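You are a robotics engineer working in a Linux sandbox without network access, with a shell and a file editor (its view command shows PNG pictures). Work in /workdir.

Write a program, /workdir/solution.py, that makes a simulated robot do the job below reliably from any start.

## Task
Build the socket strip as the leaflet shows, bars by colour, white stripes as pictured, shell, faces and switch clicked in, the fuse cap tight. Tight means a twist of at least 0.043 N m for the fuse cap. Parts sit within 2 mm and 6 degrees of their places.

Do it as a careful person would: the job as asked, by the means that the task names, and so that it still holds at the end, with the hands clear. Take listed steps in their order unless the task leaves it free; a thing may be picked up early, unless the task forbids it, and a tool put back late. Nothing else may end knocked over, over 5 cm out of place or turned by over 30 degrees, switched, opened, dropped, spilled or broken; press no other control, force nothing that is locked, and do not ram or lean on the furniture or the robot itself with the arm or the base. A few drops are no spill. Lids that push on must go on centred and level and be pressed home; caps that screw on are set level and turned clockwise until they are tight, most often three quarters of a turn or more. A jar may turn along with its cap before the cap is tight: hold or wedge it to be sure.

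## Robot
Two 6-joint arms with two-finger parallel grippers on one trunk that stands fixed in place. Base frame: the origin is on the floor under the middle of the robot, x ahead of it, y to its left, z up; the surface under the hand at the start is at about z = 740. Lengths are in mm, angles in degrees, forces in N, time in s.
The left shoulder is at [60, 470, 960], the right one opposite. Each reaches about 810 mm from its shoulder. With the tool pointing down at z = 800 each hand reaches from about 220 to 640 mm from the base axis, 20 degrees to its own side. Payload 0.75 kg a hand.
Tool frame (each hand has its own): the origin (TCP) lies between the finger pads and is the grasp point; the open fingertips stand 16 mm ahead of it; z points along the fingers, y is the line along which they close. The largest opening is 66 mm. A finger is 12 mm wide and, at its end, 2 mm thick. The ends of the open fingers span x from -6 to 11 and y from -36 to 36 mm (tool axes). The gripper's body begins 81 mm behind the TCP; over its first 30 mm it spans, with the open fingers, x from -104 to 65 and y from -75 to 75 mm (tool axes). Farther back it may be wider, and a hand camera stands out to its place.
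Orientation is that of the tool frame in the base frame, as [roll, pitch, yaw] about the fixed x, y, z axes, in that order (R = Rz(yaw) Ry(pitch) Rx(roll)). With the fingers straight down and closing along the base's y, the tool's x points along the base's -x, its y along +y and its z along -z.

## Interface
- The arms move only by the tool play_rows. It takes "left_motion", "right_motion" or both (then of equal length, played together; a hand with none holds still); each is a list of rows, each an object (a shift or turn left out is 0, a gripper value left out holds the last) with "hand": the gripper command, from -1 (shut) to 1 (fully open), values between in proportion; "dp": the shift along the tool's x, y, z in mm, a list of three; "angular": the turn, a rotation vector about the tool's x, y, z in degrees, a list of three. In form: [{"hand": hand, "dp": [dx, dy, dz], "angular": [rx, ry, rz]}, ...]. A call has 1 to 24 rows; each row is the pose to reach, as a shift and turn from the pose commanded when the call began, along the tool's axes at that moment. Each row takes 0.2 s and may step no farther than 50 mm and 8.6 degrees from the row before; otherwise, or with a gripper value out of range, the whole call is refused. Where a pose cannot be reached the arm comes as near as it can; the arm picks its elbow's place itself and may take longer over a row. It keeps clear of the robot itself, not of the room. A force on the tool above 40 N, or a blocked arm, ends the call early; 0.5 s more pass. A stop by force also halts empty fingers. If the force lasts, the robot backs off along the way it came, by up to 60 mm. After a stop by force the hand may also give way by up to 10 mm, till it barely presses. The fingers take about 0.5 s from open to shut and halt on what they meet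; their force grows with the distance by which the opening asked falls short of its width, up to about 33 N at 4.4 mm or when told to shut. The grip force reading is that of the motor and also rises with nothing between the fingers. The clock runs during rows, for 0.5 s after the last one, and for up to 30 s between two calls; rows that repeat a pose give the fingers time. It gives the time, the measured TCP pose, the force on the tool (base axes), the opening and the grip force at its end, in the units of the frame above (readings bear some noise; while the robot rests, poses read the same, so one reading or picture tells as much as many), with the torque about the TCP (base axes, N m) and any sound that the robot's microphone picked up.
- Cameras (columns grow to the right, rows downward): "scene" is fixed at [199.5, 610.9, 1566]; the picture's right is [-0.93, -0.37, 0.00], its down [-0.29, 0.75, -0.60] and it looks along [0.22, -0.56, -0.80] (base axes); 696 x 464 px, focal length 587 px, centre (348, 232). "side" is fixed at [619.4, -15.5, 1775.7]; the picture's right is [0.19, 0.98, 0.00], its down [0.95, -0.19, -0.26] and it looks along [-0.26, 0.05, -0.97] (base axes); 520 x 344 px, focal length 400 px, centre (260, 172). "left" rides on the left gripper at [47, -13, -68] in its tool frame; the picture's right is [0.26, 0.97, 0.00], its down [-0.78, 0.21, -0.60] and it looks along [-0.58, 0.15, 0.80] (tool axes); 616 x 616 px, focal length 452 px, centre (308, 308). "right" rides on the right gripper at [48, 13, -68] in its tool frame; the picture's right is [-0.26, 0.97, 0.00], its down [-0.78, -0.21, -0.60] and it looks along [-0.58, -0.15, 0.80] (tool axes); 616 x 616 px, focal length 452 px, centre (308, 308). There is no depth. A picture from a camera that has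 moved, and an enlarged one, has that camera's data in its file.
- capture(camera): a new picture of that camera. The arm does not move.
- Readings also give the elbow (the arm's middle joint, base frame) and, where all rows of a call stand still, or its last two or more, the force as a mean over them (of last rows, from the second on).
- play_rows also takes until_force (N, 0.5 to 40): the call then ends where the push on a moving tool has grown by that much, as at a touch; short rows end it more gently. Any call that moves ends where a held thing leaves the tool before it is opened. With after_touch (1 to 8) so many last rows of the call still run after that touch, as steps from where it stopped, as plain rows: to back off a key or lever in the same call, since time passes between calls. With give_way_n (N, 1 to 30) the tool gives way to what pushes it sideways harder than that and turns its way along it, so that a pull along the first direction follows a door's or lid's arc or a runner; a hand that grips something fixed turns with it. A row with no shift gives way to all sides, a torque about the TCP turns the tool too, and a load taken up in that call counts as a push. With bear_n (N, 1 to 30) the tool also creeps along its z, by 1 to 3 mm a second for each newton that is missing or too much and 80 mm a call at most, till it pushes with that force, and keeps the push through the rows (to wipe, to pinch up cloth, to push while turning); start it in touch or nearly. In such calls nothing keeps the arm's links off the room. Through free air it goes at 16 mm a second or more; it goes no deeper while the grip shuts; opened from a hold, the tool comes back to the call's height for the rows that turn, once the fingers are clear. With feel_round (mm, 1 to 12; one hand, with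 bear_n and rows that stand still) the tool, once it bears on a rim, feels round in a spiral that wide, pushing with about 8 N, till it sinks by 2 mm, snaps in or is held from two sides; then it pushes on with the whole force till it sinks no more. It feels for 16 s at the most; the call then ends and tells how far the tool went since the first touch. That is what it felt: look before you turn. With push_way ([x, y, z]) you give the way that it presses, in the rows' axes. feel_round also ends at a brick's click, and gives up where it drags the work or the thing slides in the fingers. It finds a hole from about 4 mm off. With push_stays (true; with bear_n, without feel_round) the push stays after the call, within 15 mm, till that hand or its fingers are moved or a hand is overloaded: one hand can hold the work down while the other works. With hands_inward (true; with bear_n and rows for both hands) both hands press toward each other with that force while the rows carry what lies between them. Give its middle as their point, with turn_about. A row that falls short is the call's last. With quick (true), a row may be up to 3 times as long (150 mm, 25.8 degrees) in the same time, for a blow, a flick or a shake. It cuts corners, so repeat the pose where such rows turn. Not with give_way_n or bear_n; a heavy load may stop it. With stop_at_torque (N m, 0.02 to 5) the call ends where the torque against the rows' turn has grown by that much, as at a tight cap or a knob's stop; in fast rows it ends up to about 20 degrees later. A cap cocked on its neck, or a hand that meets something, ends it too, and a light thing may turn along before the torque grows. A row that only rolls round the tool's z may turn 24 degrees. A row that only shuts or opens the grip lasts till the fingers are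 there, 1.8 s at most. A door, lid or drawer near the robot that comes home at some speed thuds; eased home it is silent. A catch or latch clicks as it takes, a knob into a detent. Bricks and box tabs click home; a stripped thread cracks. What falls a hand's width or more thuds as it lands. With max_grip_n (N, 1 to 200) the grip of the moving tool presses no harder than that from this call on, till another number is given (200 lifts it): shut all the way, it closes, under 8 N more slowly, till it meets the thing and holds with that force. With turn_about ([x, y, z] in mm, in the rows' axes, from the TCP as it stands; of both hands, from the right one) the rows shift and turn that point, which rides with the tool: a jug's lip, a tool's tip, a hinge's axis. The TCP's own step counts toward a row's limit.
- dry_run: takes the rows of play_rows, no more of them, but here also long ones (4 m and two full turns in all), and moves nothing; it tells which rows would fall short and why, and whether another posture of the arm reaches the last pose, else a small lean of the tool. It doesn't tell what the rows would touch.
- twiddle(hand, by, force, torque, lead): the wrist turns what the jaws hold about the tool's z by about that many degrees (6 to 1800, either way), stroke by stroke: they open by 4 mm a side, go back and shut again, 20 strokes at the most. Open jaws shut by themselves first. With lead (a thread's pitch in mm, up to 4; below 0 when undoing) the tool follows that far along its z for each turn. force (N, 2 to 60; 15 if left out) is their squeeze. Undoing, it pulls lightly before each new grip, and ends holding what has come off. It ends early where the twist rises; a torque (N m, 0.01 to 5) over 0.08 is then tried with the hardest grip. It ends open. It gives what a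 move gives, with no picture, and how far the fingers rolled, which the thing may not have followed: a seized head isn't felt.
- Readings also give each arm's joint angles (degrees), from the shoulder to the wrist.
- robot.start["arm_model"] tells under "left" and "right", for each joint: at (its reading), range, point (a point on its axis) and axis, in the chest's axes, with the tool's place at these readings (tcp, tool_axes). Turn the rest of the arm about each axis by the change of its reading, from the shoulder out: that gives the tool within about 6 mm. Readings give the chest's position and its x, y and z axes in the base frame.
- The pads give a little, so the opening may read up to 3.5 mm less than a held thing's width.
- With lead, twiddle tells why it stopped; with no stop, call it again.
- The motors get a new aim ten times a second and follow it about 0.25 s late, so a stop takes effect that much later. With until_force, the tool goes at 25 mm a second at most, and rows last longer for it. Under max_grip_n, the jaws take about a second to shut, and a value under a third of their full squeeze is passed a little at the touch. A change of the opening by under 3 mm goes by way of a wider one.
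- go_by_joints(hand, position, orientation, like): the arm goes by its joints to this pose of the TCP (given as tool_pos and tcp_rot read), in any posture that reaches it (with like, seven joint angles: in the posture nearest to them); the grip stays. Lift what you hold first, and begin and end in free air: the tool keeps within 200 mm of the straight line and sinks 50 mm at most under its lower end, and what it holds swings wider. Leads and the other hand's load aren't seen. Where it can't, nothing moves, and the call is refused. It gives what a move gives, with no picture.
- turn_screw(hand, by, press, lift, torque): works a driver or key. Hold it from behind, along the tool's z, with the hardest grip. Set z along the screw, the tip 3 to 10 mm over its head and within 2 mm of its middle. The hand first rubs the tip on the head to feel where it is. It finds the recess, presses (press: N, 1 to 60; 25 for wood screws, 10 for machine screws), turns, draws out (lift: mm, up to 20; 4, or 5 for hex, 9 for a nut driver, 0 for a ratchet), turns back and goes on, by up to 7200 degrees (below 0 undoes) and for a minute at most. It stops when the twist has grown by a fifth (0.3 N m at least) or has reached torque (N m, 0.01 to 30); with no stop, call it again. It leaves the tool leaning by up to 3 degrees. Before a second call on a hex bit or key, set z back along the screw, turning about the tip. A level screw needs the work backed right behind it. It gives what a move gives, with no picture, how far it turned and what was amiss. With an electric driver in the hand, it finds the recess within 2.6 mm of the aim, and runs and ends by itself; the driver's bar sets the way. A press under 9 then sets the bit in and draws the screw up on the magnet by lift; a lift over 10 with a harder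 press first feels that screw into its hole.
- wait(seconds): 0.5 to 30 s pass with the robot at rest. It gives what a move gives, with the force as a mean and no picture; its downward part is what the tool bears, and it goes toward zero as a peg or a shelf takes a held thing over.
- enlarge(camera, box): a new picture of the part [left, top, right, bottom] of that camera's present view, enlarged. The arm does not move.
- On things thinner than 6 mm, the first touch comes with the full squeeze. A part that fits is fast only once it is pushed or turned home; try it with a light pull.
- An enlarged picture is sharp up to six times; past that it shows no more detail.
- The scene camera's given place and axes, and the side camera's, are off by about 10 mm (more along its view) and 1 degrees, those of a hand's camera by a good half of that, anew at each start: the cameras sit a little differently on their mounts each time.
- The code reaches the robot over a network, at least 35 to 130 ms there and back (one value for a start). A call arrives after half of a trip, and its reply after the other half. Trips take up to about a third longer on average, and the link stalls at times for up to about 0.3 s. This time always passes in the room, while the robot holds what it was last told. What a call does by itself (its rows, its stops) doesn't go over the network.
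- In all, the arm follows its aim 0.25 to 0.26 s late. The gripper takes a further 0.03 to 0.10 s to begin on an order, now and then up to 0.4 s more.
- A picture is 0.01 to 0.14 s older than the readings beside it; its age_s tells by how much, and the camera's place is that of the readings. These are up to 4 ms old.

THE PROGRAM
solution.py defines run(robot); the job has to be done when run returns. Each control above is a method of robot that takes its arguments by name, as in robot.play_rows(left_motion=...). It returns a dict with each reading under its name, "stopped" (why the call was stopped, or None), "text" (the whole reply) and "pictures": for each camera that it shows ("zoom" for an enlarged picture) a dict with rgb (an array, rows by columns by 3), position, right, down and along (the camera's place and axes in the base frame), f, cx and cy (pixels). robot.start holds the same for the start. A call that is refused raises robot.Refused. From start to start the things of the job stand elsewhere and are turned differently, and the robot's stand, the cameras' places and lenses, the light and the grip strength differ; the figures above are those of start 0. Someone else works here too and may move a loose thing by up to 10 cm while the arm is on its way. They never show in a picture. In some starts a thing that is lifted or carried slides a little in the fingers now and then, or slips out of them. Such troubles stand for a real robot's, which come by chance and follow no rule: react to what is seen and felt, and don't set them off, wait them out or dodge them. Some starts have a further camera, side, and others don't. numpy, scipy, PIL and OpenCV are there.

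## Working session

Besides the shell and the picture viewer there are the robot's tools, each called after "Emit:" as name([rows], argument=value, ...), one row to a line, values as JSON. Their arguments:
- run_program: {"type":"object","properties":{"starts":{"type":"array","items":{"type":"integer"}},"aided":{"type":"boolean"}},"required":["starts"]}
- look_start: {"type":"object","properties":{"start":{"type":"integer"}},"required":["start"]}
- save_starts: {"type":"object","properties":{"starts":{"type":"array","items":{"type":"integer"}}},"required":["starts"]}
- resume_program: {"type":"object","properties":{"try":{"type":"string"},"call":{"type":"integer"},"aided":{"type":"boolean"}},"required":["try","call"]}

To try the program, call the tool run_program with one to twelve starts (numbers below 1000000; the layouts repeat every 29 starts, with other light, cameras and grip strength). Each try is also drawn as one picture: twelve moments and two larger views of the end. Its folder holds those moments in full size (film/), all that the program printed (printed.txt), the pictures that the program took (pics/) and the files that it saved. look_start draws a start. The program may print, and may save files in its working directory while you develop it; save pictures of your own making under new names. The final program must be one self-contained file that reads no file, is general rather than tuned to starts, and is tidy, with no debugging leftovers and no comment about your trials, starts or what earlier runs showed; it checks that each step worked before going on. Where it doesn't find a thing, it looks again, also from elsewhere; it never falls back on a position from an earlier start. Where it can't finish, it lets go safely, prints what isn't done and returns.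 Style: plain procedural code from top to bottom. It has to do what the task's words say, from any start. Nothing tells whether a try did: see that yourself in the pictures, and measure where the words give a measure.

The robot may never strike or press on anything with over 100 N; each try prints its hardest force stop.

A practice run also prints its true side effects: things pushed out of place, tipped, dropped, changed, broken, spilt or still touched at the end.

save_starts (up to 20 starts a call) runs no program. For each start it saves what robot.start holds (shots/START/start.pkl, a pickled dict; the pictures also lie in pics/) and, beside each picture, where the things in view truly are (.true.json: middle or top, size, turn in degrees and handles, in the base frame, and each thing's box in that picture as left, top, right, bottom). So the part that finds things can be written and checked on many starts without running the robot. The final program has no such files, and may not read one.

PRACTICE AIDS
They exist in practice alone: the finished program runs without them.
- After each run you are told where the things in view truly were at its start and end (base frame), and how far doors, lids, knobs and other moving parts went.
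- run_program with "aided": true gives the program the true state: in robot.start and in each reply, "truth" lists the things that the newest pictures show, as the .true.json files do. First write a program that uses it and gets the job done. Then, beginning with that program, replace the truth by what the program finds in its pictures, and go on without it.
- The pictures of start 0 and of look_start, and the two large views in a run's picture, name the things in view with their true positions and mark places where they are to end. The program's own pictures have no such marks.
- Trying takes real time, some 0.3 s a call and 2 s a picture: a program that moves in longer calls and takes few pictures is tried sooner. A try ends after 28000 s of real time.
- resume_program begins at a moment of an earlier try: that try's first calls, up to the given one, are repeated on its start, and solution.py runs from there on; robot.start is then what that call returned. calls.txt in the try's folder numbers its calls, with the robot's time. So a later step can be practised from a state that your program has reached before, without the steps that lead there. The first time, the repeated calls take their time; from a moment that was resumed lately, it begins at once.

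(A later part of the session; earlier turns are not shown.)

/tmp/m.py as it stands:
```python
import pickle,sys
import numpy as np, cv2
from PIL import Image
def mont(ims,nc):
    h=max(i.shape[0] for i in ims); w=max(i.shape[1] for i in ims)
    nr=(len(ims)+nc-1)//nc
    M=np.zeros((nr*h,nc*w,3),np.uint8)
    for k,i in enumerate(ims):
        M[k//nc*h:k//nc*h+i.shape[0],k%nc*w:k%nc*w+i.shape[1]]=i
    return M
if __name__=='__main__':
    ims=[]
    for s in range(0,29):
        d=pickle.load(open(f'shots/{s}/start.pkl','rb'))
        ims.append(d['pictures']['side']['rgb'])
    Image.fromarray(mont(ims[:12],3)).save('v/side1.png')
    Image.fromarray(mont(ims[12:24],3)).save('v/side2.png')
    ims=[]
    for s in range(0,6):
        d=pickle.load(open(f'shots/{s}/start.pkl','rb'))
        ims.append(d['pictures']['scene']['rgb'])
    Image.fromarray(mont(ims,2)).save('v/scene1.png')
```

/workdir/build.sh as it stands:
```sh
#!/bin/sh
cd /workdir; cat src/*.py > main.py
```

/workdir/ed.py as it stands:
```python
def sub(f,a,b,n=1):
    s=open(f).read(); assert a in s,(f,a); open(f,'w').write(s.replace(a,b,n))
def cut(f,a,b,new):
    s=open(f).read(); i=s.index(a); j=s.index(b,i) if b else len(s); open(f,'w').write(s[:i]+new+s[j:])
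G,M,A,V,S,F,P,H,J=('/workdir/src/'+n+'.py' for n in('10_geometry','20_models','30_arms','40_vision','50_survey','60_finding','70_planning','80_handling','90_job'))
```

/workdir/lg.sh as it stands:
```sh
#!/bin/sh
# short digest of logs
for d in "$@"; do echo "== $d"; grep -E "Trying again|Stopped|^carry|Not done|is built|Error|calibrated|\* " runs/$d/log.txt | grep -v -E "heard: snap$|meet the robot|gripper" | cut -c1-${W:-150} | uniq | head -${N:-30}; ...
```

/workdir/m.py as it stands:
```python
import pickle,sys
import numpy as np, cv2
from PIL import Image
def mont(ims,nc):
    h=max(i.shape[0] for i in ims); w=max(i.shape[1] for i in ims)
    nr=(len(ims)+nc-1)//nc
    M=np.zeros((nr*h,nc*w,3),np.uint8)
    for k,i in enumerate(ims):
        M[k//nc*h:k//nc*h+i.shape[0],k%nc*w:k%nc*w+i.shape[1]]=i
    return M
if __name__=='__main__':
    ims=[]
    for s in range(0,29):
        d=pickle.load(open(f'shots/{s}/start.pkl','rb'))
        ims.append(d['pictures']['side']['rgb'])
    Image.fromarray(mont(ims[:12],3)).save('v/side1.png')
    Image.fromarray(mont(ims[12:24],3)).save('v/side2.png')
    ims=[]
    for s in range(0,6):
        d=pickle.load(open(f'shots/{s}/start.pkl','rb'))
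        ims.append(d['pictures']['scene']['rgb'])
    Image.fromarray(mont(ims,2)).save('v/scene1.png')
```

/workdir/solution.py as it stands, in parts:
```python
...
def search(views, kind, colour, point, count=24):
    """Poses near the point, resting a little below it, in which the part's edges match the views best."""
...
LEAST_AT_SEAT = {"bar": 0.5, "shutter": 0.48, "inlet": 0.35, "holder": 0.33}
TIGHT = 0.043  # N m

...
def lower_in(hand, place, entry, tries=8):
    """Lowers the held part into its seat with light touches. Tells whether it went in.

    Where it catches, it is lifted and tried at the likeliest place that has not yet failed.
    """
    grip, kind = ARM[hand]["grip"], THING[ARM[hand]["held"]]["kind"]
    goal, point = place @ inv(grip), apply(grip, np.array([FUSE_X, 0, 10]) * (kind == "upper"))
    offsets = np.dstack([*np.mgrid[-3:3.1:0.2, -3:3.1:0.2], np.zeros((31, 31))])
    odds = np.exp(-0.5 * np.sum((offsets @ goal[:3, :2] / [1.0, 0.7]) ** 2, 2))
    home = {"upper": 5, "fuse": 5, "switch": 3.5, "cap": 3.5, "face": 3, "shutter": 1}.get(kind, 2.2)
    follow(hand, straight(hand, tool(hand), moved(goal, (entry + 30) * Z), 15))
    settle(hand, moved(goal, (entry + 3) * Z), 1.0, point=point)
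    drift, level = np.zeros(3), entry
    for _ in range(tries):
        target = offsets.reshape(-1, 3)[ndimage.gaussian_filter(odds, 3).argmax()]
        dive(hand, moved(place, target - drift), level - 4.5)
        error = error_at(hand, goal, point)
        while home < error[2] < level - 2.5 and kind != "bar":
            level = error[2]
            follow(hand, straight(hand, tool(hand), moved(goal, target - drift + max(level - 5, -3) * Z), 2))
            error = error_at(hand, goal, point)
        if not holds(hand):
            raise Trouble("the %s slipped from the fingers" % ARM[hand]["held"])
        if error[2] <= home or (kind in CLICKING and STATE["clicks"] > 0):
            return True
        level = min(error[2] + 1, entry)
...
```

View /workdir/runs/047_start34/film.png

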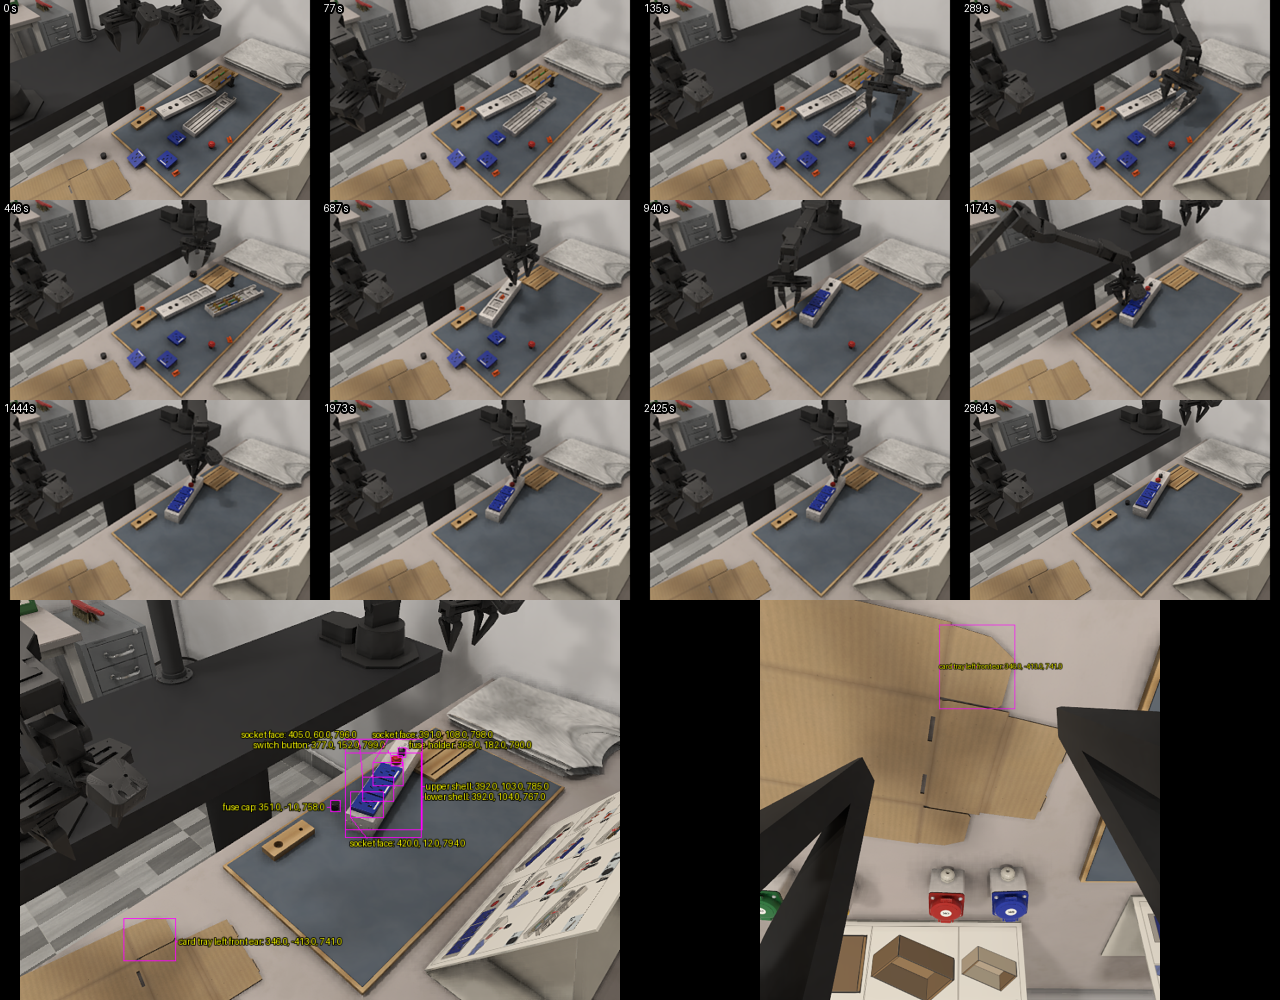

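```bash
cd /workdir; ls runs/047_start34/film; ls runs/047_start34/pics | grep -c png; grep -n -E "capture|enlarge" runs/047_start34/calls.txt | wc -l; cat runs/047_start34/printed.txt | head -20; head -3 runs/047_start34/calls.txt; cat pk.py
```

```text
00_0s.png
01_77s.png
02_135s.png
03_289s.png
04_446s.png
05_687s.png
06_940s.png
07_1174s.png
08_1444s.png
09_1973s.png
10_2425s.png
11_2864s.png
322
318
Trying again: the switch is not where it was
Trying again: the cap does not go in
Trying again: the cap does not go in
Trying again: the cap does not go in
Trying again: the cap does not go in
Trying again: the cap does not go in
Trying again: the cap does not go in
Trying again: the cap does not go in
Trying again: the cap does not go in
Trying again: the cap does not go in
Trying again: the cap does not go in
Stopped: the cap could not be put in
Not done: cap
1 2.7 s play_rows
2 4.5 s play_rows
3 4.7 s capture
import sys,re
for r in sys.argv[1:]:
    n=g=0; o=[]
    for l in open(f'runs/{r}/log.txt'):
        n+=' peck ' in l; g+='at grasp' in l; g-=' closed ' in l
        if l.startswith('dump') and 'survey' not in l: o.append(l.split()[1][:2]+str(n)+('+%d'%g if g else '')); n=g=0
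    print(r,' '.join(o))
```

```bash
cd /workdir && cat > pv.py <<'EOF'
import sys,glob,cv2
from m import mont
run=sys.argv[1]; size=int(sys.argv[2]); t0,t1=map(float,sys.argv[3:5]); step=int(sys.argv[5]) if len(sys.argv)>5 else 1
calls=[l.split() for l in open(f'runs/{run}/calls.txt')]; pc=[c for c in calls if c[3] in('capture','enlarge')]
fs=sorted((f for f in glob.glob(f'runs/{run}/pics/*.png') if not f.split('/')[-1].startswith('000_')),key=lambda f:int(f.split('/')[-1].split('_')[0]))
print(len(fs),len(pc)); ims=[]
for c,f in list(zip(pc[-len(fs):],fs)):
    if t0<=float(c[1])<=t1:
        im=cv2.resize(cv2.imread(f),(size,size),interpolation=cv2.INTER_AREA); cv2.putText(im,f"{c[0]} {c[1]}s {f.split('/')[-1][:-4]}",(3,14),0,.45,(0,255,255),1,cv2.LINE_AA); ims.append(im)
ims=ims[::step]; print(len(ims)); cv2.imwrite('v/a.png',mont(ims,max(1,1600//size)))
EOF
python pv.py 047_start34 320 1120 1420
```

```text
318 318
31
```

View /workdir/v/a.png

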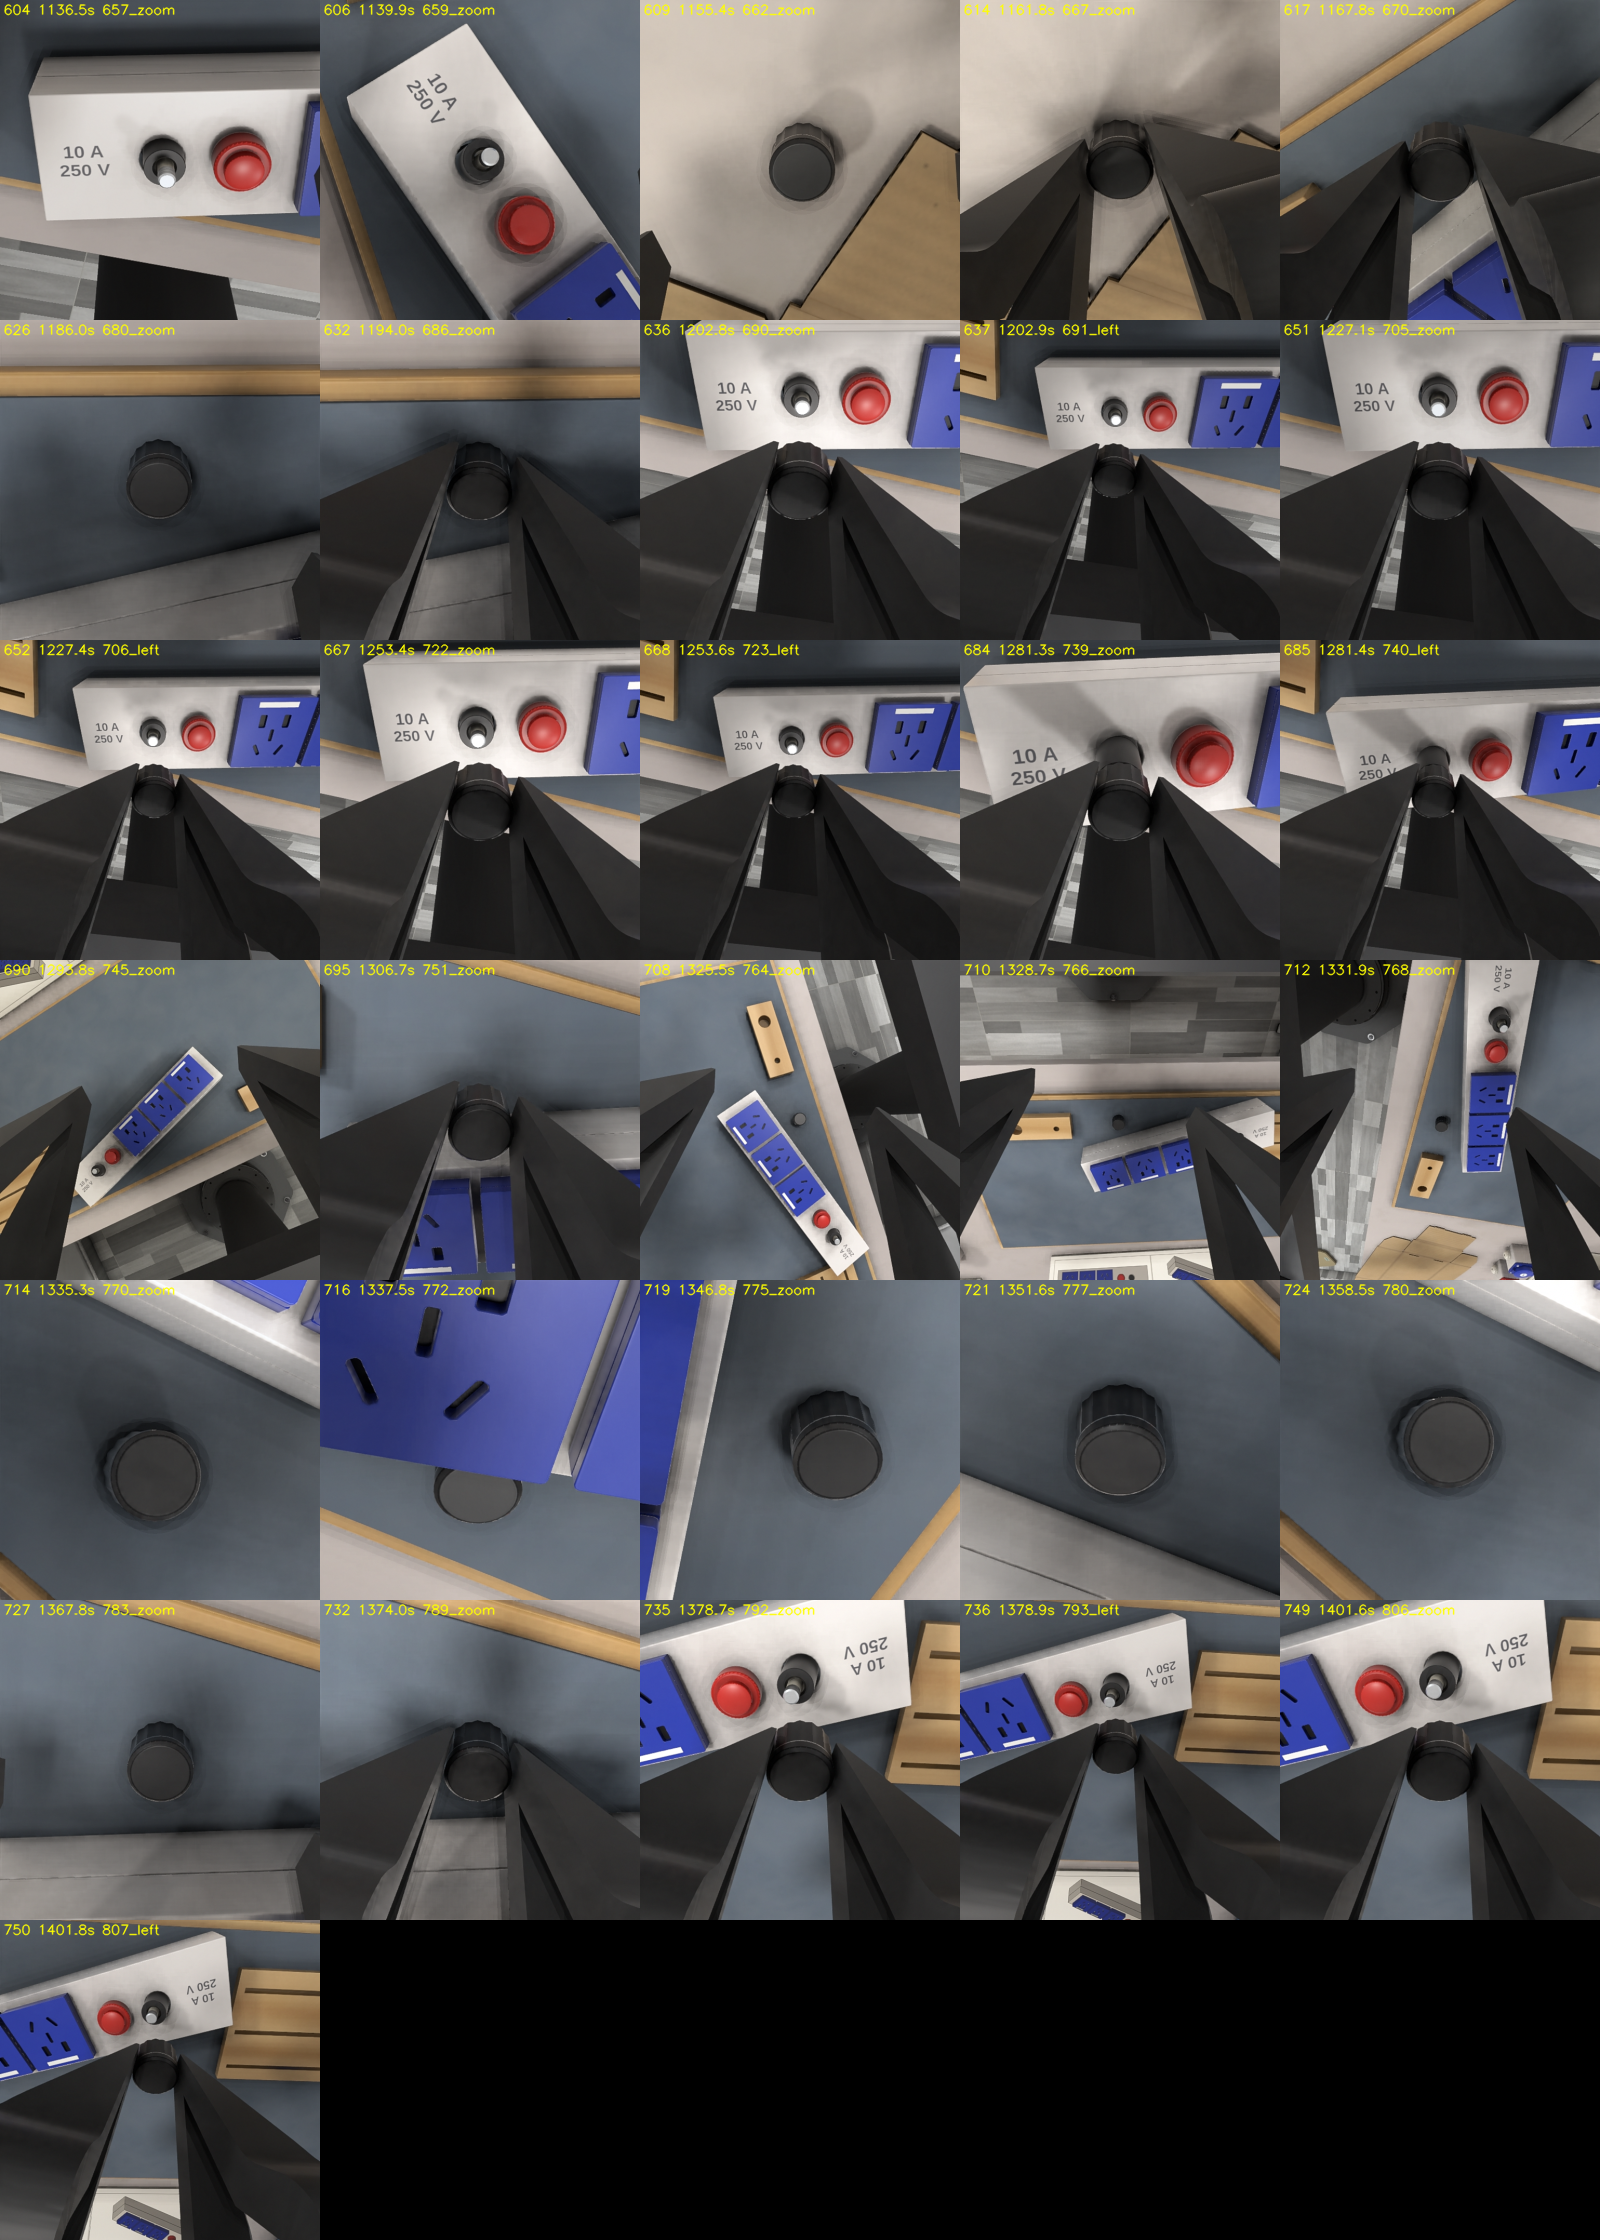

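```bash
cd /workdir && for r in runs/045_* runs/041_start7* runs/039_start{70,67,56} ; do echo $r; tac $r/log.txt | sed -n '1,/^cap direct/p' | tac | grep -E "peck| on \[|twist 0|in hand" | awk '/twist/{t++; if(t>1)next} {print}' | cut -c1-75 | head -12; done; sed -n '636,690p' runs/047_start34/calls.txt | awk '{printf "%s:%s ",$1,$2}'
```

```text
runs/045_start33
   in hand 0.56 0.59 change 0.2 [ 0.  -0.  -0.2] [-0.1 -0.2 -0. ]
   peck [0. 0. 0.] [ 0.5 -0.6  6.3] [ 0.3 -1.2  2.1]
      on [-0.1 -0.2  2.6] [-1.3  2.2  3.2]
   twist 0 39 [ 0.2  0.1 -0.4] [ 2.2 -2.6 -1.3] 17.0
runs/045_start39
   in hand 0.21 0.2 change 0.3 [0.  0.1 0.1] [ 0.2  1.  -0. ]
   peck [0. 0. 0.] [-0.5  1.5  7.1] [-0.2  0.3  4. ]
      on [0.3 2.2 6.8] [-1.7  1.4  6.3]
   peck [0. 0. 0.] [0.1 0.3 4.4] [ 0.4 -1.2  1. ]
      on [0.3 0.6 0.6] [ 0.1 -1.5  2. ]
   twist 0 50 [ 0.4 -0.3 -2. ] [-3.5  6.2  1.7] 17.3
runs/045_start45
   in hand 0.53 0.63 change 0.3 [-0.  -0.  -0.2] [ 0.1 -0.5  0. ]
   peck [0. 0. 0.] [0.2 1.2 6. ] [-0.4 -0.8  1.2]
      on [-0.8  0.8  1.7] [-0.4 -1.4  5.4]
   twist 0 47 [ 0.9 -0.3 -1.4] [-1.3  0.9  2. ] 16.9
runs/045_start54
   in hand 0.43 0.54 change 0.7 [ 0.1  0.1 -0.5] [ 0.1 -0.8  0. ]
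   peck [0. 0. 0.] [-0.9 -0.9  5.6] [0.6 0.7 1.5]
      on [-0.3 -1.1  1.2] [-0.4 -1.2  4. ]
   twist 0 60 [ 0.   0.5 -2.8] [-0.3 -0.9  0.3] 17.0
runs/041_start71
   in hand 0.54 0.65 change 0.7 [-0.1  0.   0.4] [-0.  -1.3  0. ]
   peck [0. 0. 0.] [0.7 0.1 4.5] [ 0.7 -0.6  1. ]
      on [ 0.3 -0.1  3.3] [-0.6  0.6  7.3]
   twist 0 50 [-0.  -0.5 -1. ] [ 2.5 -1.7  2.3] 17.3
runs/041_start77
   in hand 0.33 0.53 change 1.2 [0.2 0.  0.5] [-0.2 -3.1  0. ]
   peck [0. 0. 0.] [ 0.6 -0.1  4.7] [ 0.8 -0.7  1.5]
      on [0.1 0.2 2.8] [-1.5  1.1  4.8]
   twist 0 45 [-0.1  1.1 -2.1] [ 1.4 -0.4 -2.6] 17.1
runs/041_start78
   in hand 0.53 0.56 change 0.3 [-0.   0.1 -0.2] [ 0.1 -0.4  0. ]
   peck [0. 0. 0.] [0.3 0.1 6. ] [-0.1  0.9  1.6]
      on [-0.1 -0.3  2.1] [ 0.  -1.   3.7]
   twist 0 37 [ 1.   1.3 -1.5] [ 0.2 -1.1  3.5] 17.2
runs/039_start70
   in hand 0.49 0.47 change 0.5 [ 0.   0.  -0.4] [-0.  -0.6 -0. ]
   peck [0. 0. 0.] [ 0.4 -0.3  6.7] [0.6 0.1 0.8]
      on [-0.5  0.9  3.6] [0.5 0.  1.2]
      on [-0.6 -0.1  1.9] [-1.1  1.9  6.8]
   twist 0 30 [ 0.4 -0.6 -1.2] [-2.2  4.5  4.1] 17.0
runs/039_start67
   in hand 0.47 0.53 change 0.6 [-0.2  0.1  0.3] [-0.1 -0.9 -0. ]
   peck [0. 0. 0.] [-0.9  1.7  5.9] [-0.1 -0.5  1.5]
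      on [-0.5  0.9  2.4] [-0.4 -0.1  4.3]
   twist 0 36 [ 0.7  1.1 -2. ] [-2.  -2.2  3.1] 17.1
runs/039_start56
   in hand 0.46 0.57 change 0.3 [-0.2  0.   0.2] [ 0.1 -0.3  0. ]
   peck [0. 0. 0.] [-0.7  0.7  5.7] [0.3 0.4 0.8]
      on [-0.3  0.2  1.6] [-0.3 -0.3  6. ]
   twist 0 30 [ 1.8 -0.4 -1.9] [-1.2  1.1  2.9] 16.7
636:1202.8 637:1202.9 638:1204.0 639:1206.3 640:1208.3 641:1209.6 642:1211.6 643:1213.7 644:1215.7 645:1217.7 646:1219.8 647:1221.8 648:1223.9 649:1225.7 650:1227.0 651:1227.1 652:1227.4 653:1228.5 654:1230.6 655:1232.4 656:1234.5 657:1235.7 658:1237.8 659:1239.8 660:1242.0 661:1244.0 662:1246.1 663:1248.1 664:1250.2 665:1252.0 666:1253.3 667:1253.4 668:1253.6 669:1254.7 670:1256.7 671:1258.5 672:1260.4 673:1262.4 674:1263.7 675:1265.7 676:1267.8 677:1269.8 678:1271.8 679:1273.9 680:1275.9 681:1278.0 682:1279.8 683:1281.1 684:1281.3 685:1281.4 686:1286.2 687:1287.4 688:1292.3 689:1293.7 690:1293.8 
```

```bash
cd /workdir && export OPENBLAS_NUM_THREADS=1 && cat > e1.py <<'EOF'
from ed import *
sub(H,'''    home = {"upper": 5, "fuse": 5, "switch": 3.5, "cap": 3.5, "face": 3, "shutter": 1}.get(kind, 2.2)
''','''    home = HOME_HEIGHT[kind]
''')
sub(H,"while home < error[2] < level - 2.5 and","while home - 1.5 < error[2] < level - 2.5 and")
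sub(H,'''TIGHT = 0.043''','''# A part that gets down to this height over its seat has passed the seat's mouth.
HOME_HEIGHT = {"bar": 2.4, "inlet": 3.7, "holder": 3.7, "upper": 5.5, "shutter": 1.2, "face": 4.3,
               "fuse": 6, "switch": 5.5, "cap": 5.5}
TIGHT = 0.043''')
EOF
python e1.py && ./build.sh && printf 'import sys; sys.path.insert(0,"/workdir")\nfrom x import *\n' > solution.py; cat > hz.py <<'EOF'
import sys,re,glob,collections
D=collections.defaultdict(lambda:([],[]))
for f in glob.glob('runs/04[15]_*/log.txt')+glob.glob('runs/039_*/log.txt')+sum((glob.glob(f'runs/{a}_*/log.txt') for a in sys.argv[1:]),[]):
    k=None; z=[]
    for l in open(f):
        m=re.search(r'\] (insert|set_down) (\S+)( bar)?',l)
        if m or l.startswith('dump'):
            if z and k:
                if l.startswith('dump'): D[k][0].append(z[-1][0]); z=z[:-1]
                D[k][1].extend(a for a,fz in z if fz>4)
            z=[]
            if m: k='bar' if m[3] else m[2]
        m=re.search(r'(peck \[.*?\]| on) \[(.*?)\] \[(.*?)\]',l)
        if m: z.append((float(m[2].split()[2]),float(m[3].split()[2])))
for k,(a,b) in D.items(): print(k,'rest',sorted(a)[:1],sorted(a)[-4:],'caught',sorted(collections.Counter(round(x) for x in b).items()))
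EOF
python hz.py
```

```text
bar rest [-1.7] [2.0, 2.1, 2.2, 2.2] caught [(3, 9), (4, 9), (5, 1), (6, 6), (7, 7), (8, 1), (9, 2), (10, 1)]
inlet rest [-0.2] [1.3, 1.7, 1.7, 2.1] caught [(11, 9), (18, 3), (19, 8)]
holder rest [-1.1] [1.4, 1.4, 1.5, 1.6] caught [(5, 15), (6, 21), (7, 12), (8, 4)]
upper rest [1.0] [3.6, 3.9, 4.2, 4.8] caught [(13, 4), (14, 22), (15, 9), (16, 1), (17, 1), (19, 4)]
shutter rest [-1.5] [0.5, 0.5, 0.7, 0.8] caught [(1, 2), (2, 20), (3, 21), (4, 20), (6, 3), (7, 3)]
face rest [0.8] [2.2, 2.2, 2.4, 2.6] caught [(3, 3), (4, 6), (5, 30), (6, 64), (7, 17)]
fuse rest [-0.5] [1.7, 2.8, 3.0, 3.7] caught [(10, 1), (21, 2), (22, 27)]
switch rest [0.9] [2.7, 2.8, 3.3, 3.3] caught []
cap rest [0.6] [2.4, 2.6, 2.8, 3.3] caught [(7, 1)]
```

```bash
cd /workdir && sed -i 's/"holder": 3.7, "upper": 5.5, "shutter": 1.2, "face": 4.3/"holder": 3.2, "upper": 5.5, "shutter": 1.1, "face": 3.5/' src/80_handling.py && ./build.sh && grep -n -A1 "^HOME_HEIGHT" main.py
```

```text
1896:HOME_HEIGHT = {"bar": 2.4, "inlet": 3.7, "holder": 3.2, "upper": 5.5, "shutter": 1.1, "face": 3.5,
1897-               "fuse": 6, "switch": 5.5, "cap": 5.5}
```

Emit:
run_program(starts=[63,53,46,37])

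```text
start 63: the program ran to its end; ended at 1921 s after 1033 calls; force stops 0; side effects: none; picture: runs/048_start63/film.png
truly, at the start (base frame, mm): lower shell middle [509.0, 70.0, 762.0], turned -90.0 degrees; brown contact bar middle [359.0, 287.0, 764.0], turned -90.0 degrees; green contact bar middle [394.0, 287.0, 764.0], turned -90.0 degrees; blue contact bar middle [429.0, 287.0, 764.0], turned -90.0 degrees; power inlet middle [293.0, 231.0, 752.0], turned 113.0 degrees; fuse holder middle [464.0, 279.0, 773.0], turned -11.0 degrees; ceramic fuse middle [357.0, -100.0, 769.0], turned -90.0 degrees; safety shutter middle [585.0, -208.0, 757.0], turned 79.0 degrees; safety shutter middle [628.0, 16.0, 757.0], turned -46.0 degrees; safety shutter middle [293.0, -85.0, 746.0], turned -142.0 degrees; upper shell middle [405.0, 54.0, 762.0], turned 79.0 degrees; switch button middle [601.0, -53.0, 763.0], turned -160.0 degrees; fuse cap middle [376.0, -324.0, 747.0], turned 81.0 degrees; socket face middle [499.0, -110.0, 758.0], turned -90.0 degrees; socket face middle [463.0, -257.0, 754.0], turned -5.0 degrees; socket face middle [537.0, -196.0, 758.0], turned -180.0 degrees
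truly, at the end (base frame, mm): lower shell middle [408.0, 35.0, 762.0], turned -81.0 degrees; brown contact bar middle [401.0, -12.0, 765.0], turned -81.0 degrees; green contact bar middle [415.0, -9.0, 765.0], turned 99.0 degrees; blue contact bar middle [429.0, -7.0, 765.0], turned -81.0 degrees; power inlet middle [389.0, 152.0, 766.0], turned -81.0 degrees; fuse holder middle [395.0, 116.0, 776.0], turned 9.0 degrees; ceramic fuse middle [396.0, 116.0, 793.0], turned 116.0 degrees; safety shutter middle [415.0, -10.0, 788.0], turned 100.0 degrees; safety shutter middle [407.0, 40.0, 788.0], turned -81.0 degrees; safety shutter middle [423.0, -59.0, 788.0], turned 99.0 degrees; upper shell middle [408.0, 35.0, 780.0], turned -81.0 degrees; switch button middle [601.0, -53.0, 763.0], turned -160.0 degrees; fuse cap middle [376.0, -324.0, 747.0], turned 81.0 degrees; socket face middle [407.0, 40.0, 793.0], turned -81.0 degrees; socket face middle [423.0, -59.0, 793.0], turned -80.0 degrees; socket face middle [415.0, -10.0, 793.0], turned -81.0 degrees
Not done: fuse, switch, cap

start 53: the program ran to its end; ended at 1543 s after 893 calls; force stops 0; side effects: none; picture: runs/048_start53/film.png
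truly, at the start (base frame, mm): lower shell middle [509.0, 20.0, 762.0], turned -90.0 degrees; brown contact bar middle [359.0, 237.0, 764.0], turned -90.0 degrees; green contact bar middle [394.0, 237.0, 764.0], turned -90.0 degrees; blue contact bar middle [429.0, 237.0, 764.0], turned -90.0 degrees; power inlet middle [630.0, 95.0, 763.0], turned -92.0 degrees; fuse holder middle [589.0, 159.0, 773.0], turned -27.0 degrees; ceramic fuse middle [357.0, -150.0, 769.0], turned -90.0 degrees; safety shutter middle [298.0, -149.0, 746.0], turned 60.0 degrees; safety shutter middle [389.0, -151.0, 757.0], turned 43.0 degrees; safety shutter middle [553.0, -313.0, 746.0], turned -15.0 degrees; upper shell middle [413.0, 6.0, 762.0], turned 91.0 degrees; switch button middle [553.0, -264.0, 763.0], turned 162.0 degrees; fuse cap middle [285.0, -375.0, 747.0], turned -61.0 degrees; socket face middle [555.0, -175.0, 758.0], turned -126.0 degrees; socket face middle [445.0, -375.0, 750.0], turned 73.0 degrees; socket face middle [640.0, -226.0, 758.0], turned 117.0 degrees
truly, at the end (base frame, mm): lower shell middle [423.0, -38.0, 762.0], turned -60.0 degrees; brown contact bar middle [433.0, -84.0, 765.0], turned 120.0 degrees; green contact bar middle [446.0, -77.0, 765.0], turned -60.0 degrees; blue contact bar middle [458.0, -70.0, 765.0], turned -60.0 degrees; power inlet middle [364.0, 65.0, 766.0], turned -60.0 degrees; fuse holder middle [382.0, 33.0, 776.0], turned -153.0 degrees; ceramic fuse middle [381.0, 33.0, 793.0], turned -91.0 degrees; safety shutter middle [470.0, -120.0, 788.0], turned -60.0 degrees; safety shutter middle [420.0, -33.0, 788.0], turned -60.0 degrees; safety shutter middle [446.0, -77.0, 788.0], turned -60.0 degrees; upper shell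 middle [423.0, -38.0, 780.0], turned -60.0 degrees; switch button middle [397.0, 7.0, 792.0], turned -18.0 degrees; fuse cap middle [382.0, 33.0, 807.0], turned 50.0 degrees; socket face middle [420.0, -34.0, 793.0], turned -60.0 degrees; socket face middle [470.0, -120.0, 793.0], turned -60.0 degrees; socket face middle [445.0, -77.0, 793.0], turned -60.0 degrees
The socket strip is built.

start 46: the program ran to its end; ended at 1611 s after 909 calls; force stops 0; side effects: none; picture: runs/048_start46/film.png
truly, at the start (base frame, mm): lower shell middle [509.0, -30.0, 762.0], turned -90.0 degrees; brown contact bar middle [359.0, 187.0, 764.0], turned -90.0 degrees; green contact bar middle [394.0, 187.0, 764.0], turned -90.0 degrees; blue contact bar middle [429.0, 187.0, 764.0], turned -90.0 degrees; power inlet middle [301.0, 185.0, 757.0], turned 38.0 degrees; fuse holder middle [560.0, -13.0, 773.0], turned 2.0 degrees; ceramic fuse middle [357.0, -200.0, 769.0], turned -90.0 degrees; safety shutter middle [351.0, -373.0, 746.0], turned 66.0 degrees; safety shutter middle [359.0, -147.0, 757.0], turned 13.0 degrees; safety shutter middle [492.0, -360.0, 750.0], turned -177.0 degrees; upper shell middle [414.0, -30.0, 762.0], turned -90.0 degrees; switch button middle [321.0, -85.0, 763.0], turned 117.0 degrees; fuse cap middle [324.0, -330.0, 758.0], turned 116.0 degrees; socket face middle [499.0, -210.0, 758.0], turned -90.0 degrees; socket face middle [499.0, -295.0, 758.0], turned -90.0 degrees; socket face middle [613.0, -236.0, 758.0], turned 118.0 degrees
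truly, at the end (base frame, mm): lower shell middle [456.0, -66.0, 762.0], turned -29.0 degrees; blue contact bar middle [503.0, -75.0, 765.0], turned 151.0 degrees; power inlet middle [352.0, -9.0, 766.0], turned -29.0 degrees; fuse holder middle [384.0, -26.0, 776.0], turned 148.0 degrees; ceramic fuse middle [385.0, -27.0, 793.0], turned 84.0 degrees; safety shutter middle [540.0, -111.0, 788.0], turned -29.0 degrees; safety shutter middle [496.0, -87.0, 788.0], turned 151.0 degrees; safety shutter middle [452.0, -62.0, 788.0], turned -29.0 degrees; upper shell middle [456.0, -66.0, 780.0], turned -29.0 degrees; switch button middle [411.0, -40.0, 792.0], turned 76.0 degrees; fuse cap middle [384.0, -26.0, 807.0], turned 104.0 degrees; socket face middle [540.0, -111.0, 793.0], turned -29.0 degrees; socket face middle [496.0, -87.0, 793.0], turned -29.0 degrees; socket face middle [452.0, -63.0, 793.0], turned -29.0 degrees; card tray left front ear middle [350.0, -500.0, 741.0], turned to 0.0 degrees (shut 90.0, open 0.0); card tray left inner wall middle [449.0, -418.0, 741.0], turned to 0.0 degrees (shut 90.0, open 0.0)
truly, parts that move: card tray left front ear turns from 90 (shut) to 0 (open) degrees: 0 at the start, 0 to 0 on the way, 0 at the end; card tray left inner wall turns from 90 (shut) to 0 (open) degrees: 0 at the start, 0 to 0 on the way, 0 at the end
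The socket strip is built.

start 37: the program ran to its end; ended at 847 s after 430 calls; force stops 0; side effects: none; picture: runs/048_start37/film.png
truly, at the start (base frame, mm): lower shell middle [496.0, -35.0, 762.0], turned 85.0 degrees; brown contact bar middle [359.0, 187.0, 764.0], turned -90.0 degrees; green contact bar middle [394.0, 187.0, 764.0], turned -90.0 degrees; blue contact bar middle [429.0, 187.0, 764.0], turned -90.0 degrees; power inlet middle [588.0, 86.0, 763.0], turned 122.0 degrees; fuse holder middle [571.0, -40.0, 773.0], turned 74.0 degrees; ceramic fuse middle [357.0, -200.0, 769.0], turned -90.0 degrees; safety shutter middle [288.0, -227.0, 746.0], turned 156.0 degrees; safety shutter middle [658.0, -72.0, 746.0], turned -97.0 degrees; safety shutter middle [356.0, -48.0, 757.0], turned 8.0 degrees; upper shell middle [414.0, -30.0, 762.0], turned -90.0 degrees; switch button middle [413.0, -210.0, 763.0], turned 130.0 degrees; fuse cap middle [384.0, -268.0, 758.0], turned 87.0 degrees; socket face middle [499.0, -210.0, 758.0], turned -90.0 degrees; socket face middle [498.0, -372.0, 754.0], turned -37.0 degrees; socket face middle [573.0, -229.0, 758.0], turned -136.0 degrees
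truly, at the end (base frame, mm): lower shell middle [516.0, 152.0, 762.0], turned 68.0 degrees; brown contact bar middle [545.0, 189.0, 765.0], turned 68.0 degrees; green contact bar middle [533.0, 194.0, 765.0], turned 68.0 degrees; blue contact bar middle [519.0, 199.0, 765.0], turned 68.0 degrees; power inlet middle [472.0, 41.0, 766.0], turned 68.0 degrees; fuse holder middle [486.0, 75.0, 776.0], turned 158.0 degrees; ceramic fuse middle [357.0, -200.0, 769.0], turned -90.0 degrees; safety shutter middle [288.0, -227.0, 746.0], turned 156.0 degrees; safety shutter middle [658.0, -72.0, 746.0], turned -97.0 degrees; safety shutter middle [356.0, -48.0, 757.0], turned 8.0 degrees; upper shell middle [516.0, 152.0, 780.0], turned 68.0 degrees; switch button middle [413.0, -210.0, 763.0], turned 130.0 degrees; fuse cap middle [384.0, -268.0, 758.0], turned 87.0 degrees; socket face middle [499.0, -210.0, 758.0], turned -90.0 degrees; socket face middle [498.0, -372.0, 754.0], turned -37.0 degrees; socket face middle [573.0, -229.0, 758.0], turned -136.0 degrees
Not done: shutter 1, shutter 2, shutter
```

```bash
cd /workdir && ./lg.sh 048_start63 048_start53 048_start46 048_start37; grep -h "extra" runs/048_*/log.txt | tr '\n' ' '
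```

```text
== 048_start63
calibrated [15, 13] 34
carry lower left -5.9 [530. 220. 751.] -105.0 tilt 0.0
Trying again: the lower slipped from the fingers
carry lower left -3.6 [530. 190. 751.] -110.0 tilt 0.0
carry lower left -8.9 [400.  55. 751.] -80.0 tilt 0.0
carry shutter 1 left 6.4 [470.  90. 751.] -120.0 tilt 0.0
Trying again: the shutter 1 is not home
Trying again: the shutter 2 is not where it was
Trying again: the fuse is not home
Trying again: the fingers did not close on the fuse
carry fuse left 14.4 [340.  56. 754.] 90.0 tilt 90.0
Trying again: the fuse is not where it was
Trying again: the fingers did not close on the fuse
carry fuse left 17.4 [350.   6. 754.] 180.0 tilt 90.0
Trying again: the fingers did not close on the fuse
Stopped: the fuse could not be put in
Not done: fuse, switch, cap
== 048_start53
calibrated [15, 13] 34
carry lower left -14.5 [500. 190. 751.] -90.0 tilt 0.0
carry inlet left 2.8 [350.   0. 751.] 120.0 tilt 0.0
carry lower left -18.8 [420. -35. 751.] -59.0 tilt 0.0
carry shutter 1 right 7.0 [340. -10. 751.] 30.0 tilt 0.0
Trying again: the shutter 3 is not home
carry face 2 right 3.9 [360. -80. 751.] 45.0 tilt 0.0
carry cap right 0.0 [340. -10. 751.] 15.0 tilt 0.0
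The socket strip is built.
== 048_start46
calibrated [13, 16] 35
carry lower left -10.2 [510. 145. 751.] -105.0 tilt 0.0
carry holder right 2.3 [340. -10. 751.] 60.0 tilt 0.0
Trying again: the holder does not go in
carry lower left -21.4 [450. -65. 751.] -29.0 tilt 0.0
Trying again: the switch is not where it was
carry switch right 4.6 [ 360. -110.  751.] 90.0 tilt 0.0
The socket strip is built.
== 048_start37
calibrated [6, 16] 35
carry lower left -3.8 [520. 145. 751.] 69.0 tilt 0.0
Trying again: the inlet is not where it was
carry inlet left 2.3 [350.  10. 751.] 90.0 tilt 0.0
carry holder right 2.3 [350.  10. 751.] 135.0 tilt 0.0
carry lower left -21.4 [430. -35. 751.] 128.0 tilt 0.0
Trying again: the lower slipped from the fingers
Stopped: the lower slipped from the fingers
    follow(hand, [joints_for(hand, moved(tool(hand), -0.8 * Z))] * 2)
Not done: shutter 1, shutter 2, shutter 3, face 1, face 2, face 3, fuse, switch, cap
   extra 78    extra 53    extra 121 
```

```bash
cd /workdir && ls runs | tail -5 && cat runs/048_start37/log.txt | tail -60
```

```text
047_start50
048_start37
048_start46
048_start53
048_start63
   closed 55.7 56.0 [-0.9  0.9 -2.9]
  [80] pick upper 0.52 [-1.   0.3 -0.2] [ 0.1 -0.   0.3] sd [1. 1. 1.]
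   in hand 0.52 0.59 change 1.5 [-0.4  0.2  0.6] [-0.1 -0.3  0.1]
  [81] insert upper 0.59 [ 0.4 -0.7 -0.9] [-0.4 -0.1 -0.2] sd [1. 1. 1.]
  [82] sees_strip lower 0.65 [ 0.7 -0.9  0. ] [-0. -0.  0.] sd [0.4 1.  1.1]
   peck [0. 0. 0.] [ 0.3  1.5 14.1] [-4.4  3.4 -1.1]
      on [-0.6 -0.3 10.5] [ 0.8 -0.3 -0.3]
      on [ 0.3 -0.1  5.7] [ 0.9 -1.2 -0.6]
      on [ 0.6 -0.1  1. ] [-6.2  5.2  1.2]
      * heard: snap
   press 8 [508.1 120.7 792.5] [-0.2  0.7 11.4]
dump upper t 820.3
strip plan -21.357292122037606
carry lower left -21.4 [430. -35. 751.] 128.0 tilt 0.0
  [83] sight_part lower 0.76 [ 0.   0.4 -0. ] [-0.1  0.1  0. ] sd [0.1 0.2 0.2]
   at grasp [-0.6  1.4 -0.4] 10
   closed 55.6 56.0 [ 0.9 -0.6  0.4]
  [84] pick lower 0.70 [ 1.3 -0.6 -0.2] [-0.1 -0.2  0.1] sd [1. 1. 1.]
Trying again: the lower slipped from the fingers
Stopped: the lower slipped from the fingers
Traceback (most recent call last):
  File "/workdir/main.py", line 2466, in place_strip
    carry("lower", plan)
    ~~~~~^^^^^^^^^^^^^^^
  File "/workdir/main.py", line 2249, in carry
    pick(name, plan["hand"], plan["grasp"])
    ~~~~^^^^^^^^^^^^^^^^^^^^^^^^^^^^^^^^^^^
  File "/workdir/main.py", line 2065, in pick
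    raise Trouble("the %s slipped from the fingers" % name)
main.Trouble: the lower slipped from the fingers

During handling of the above exception, another exception occurred:

Traceback (most recent call last):
  File "/workdir/main.py", line 2546, in run
    place_strip(steps)
    ~~~~~~~~~~~^^^^^^^
  File "/workdir/main.py", line 2471, in place_strip
    free_hands()
    ~~~~~~~~~~^^
  File "/workdir/main.py", line 2337, in free_hands
    let_go(hand)
    ~~~~~~^^^^^^
  File "/workdir/main.py", line 2081, in let_go
    relax(hand)
    ~~~~~^^^^^^
  File "/workdir/main.py", line 527, in relax
    follow(hand, [joints_for(hand, moved(tool(hand), -0.8 * Z))] * 2)
    ~~~~~~^^^^^^^^^^^^^^^^^^^^^^^^^^^^^^^^^^^^^^^^^^^^^^^^^^^^^^^^^^^
  File "/workdir/main.py", line 469, in follow
    reply = play(hand, aims[first:first + 20], grip, **options)
  File "/workdir/x.py", line 50, in play
    r=_play(hand,aims,grip,**o)
  File "/workdir/main.py", line 447, in play
    return take_in(reply, hand)
  File "/workdir/main.py", line 416, in take_in
    raise Trouble("the %s slipped from the fingers" % name)
main.Trouble: the lower slipped from the fingers

Not done: shutter 1, shutter 2, shutter 3, face 1, face 2, face 3, fuse, switch, cap
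```

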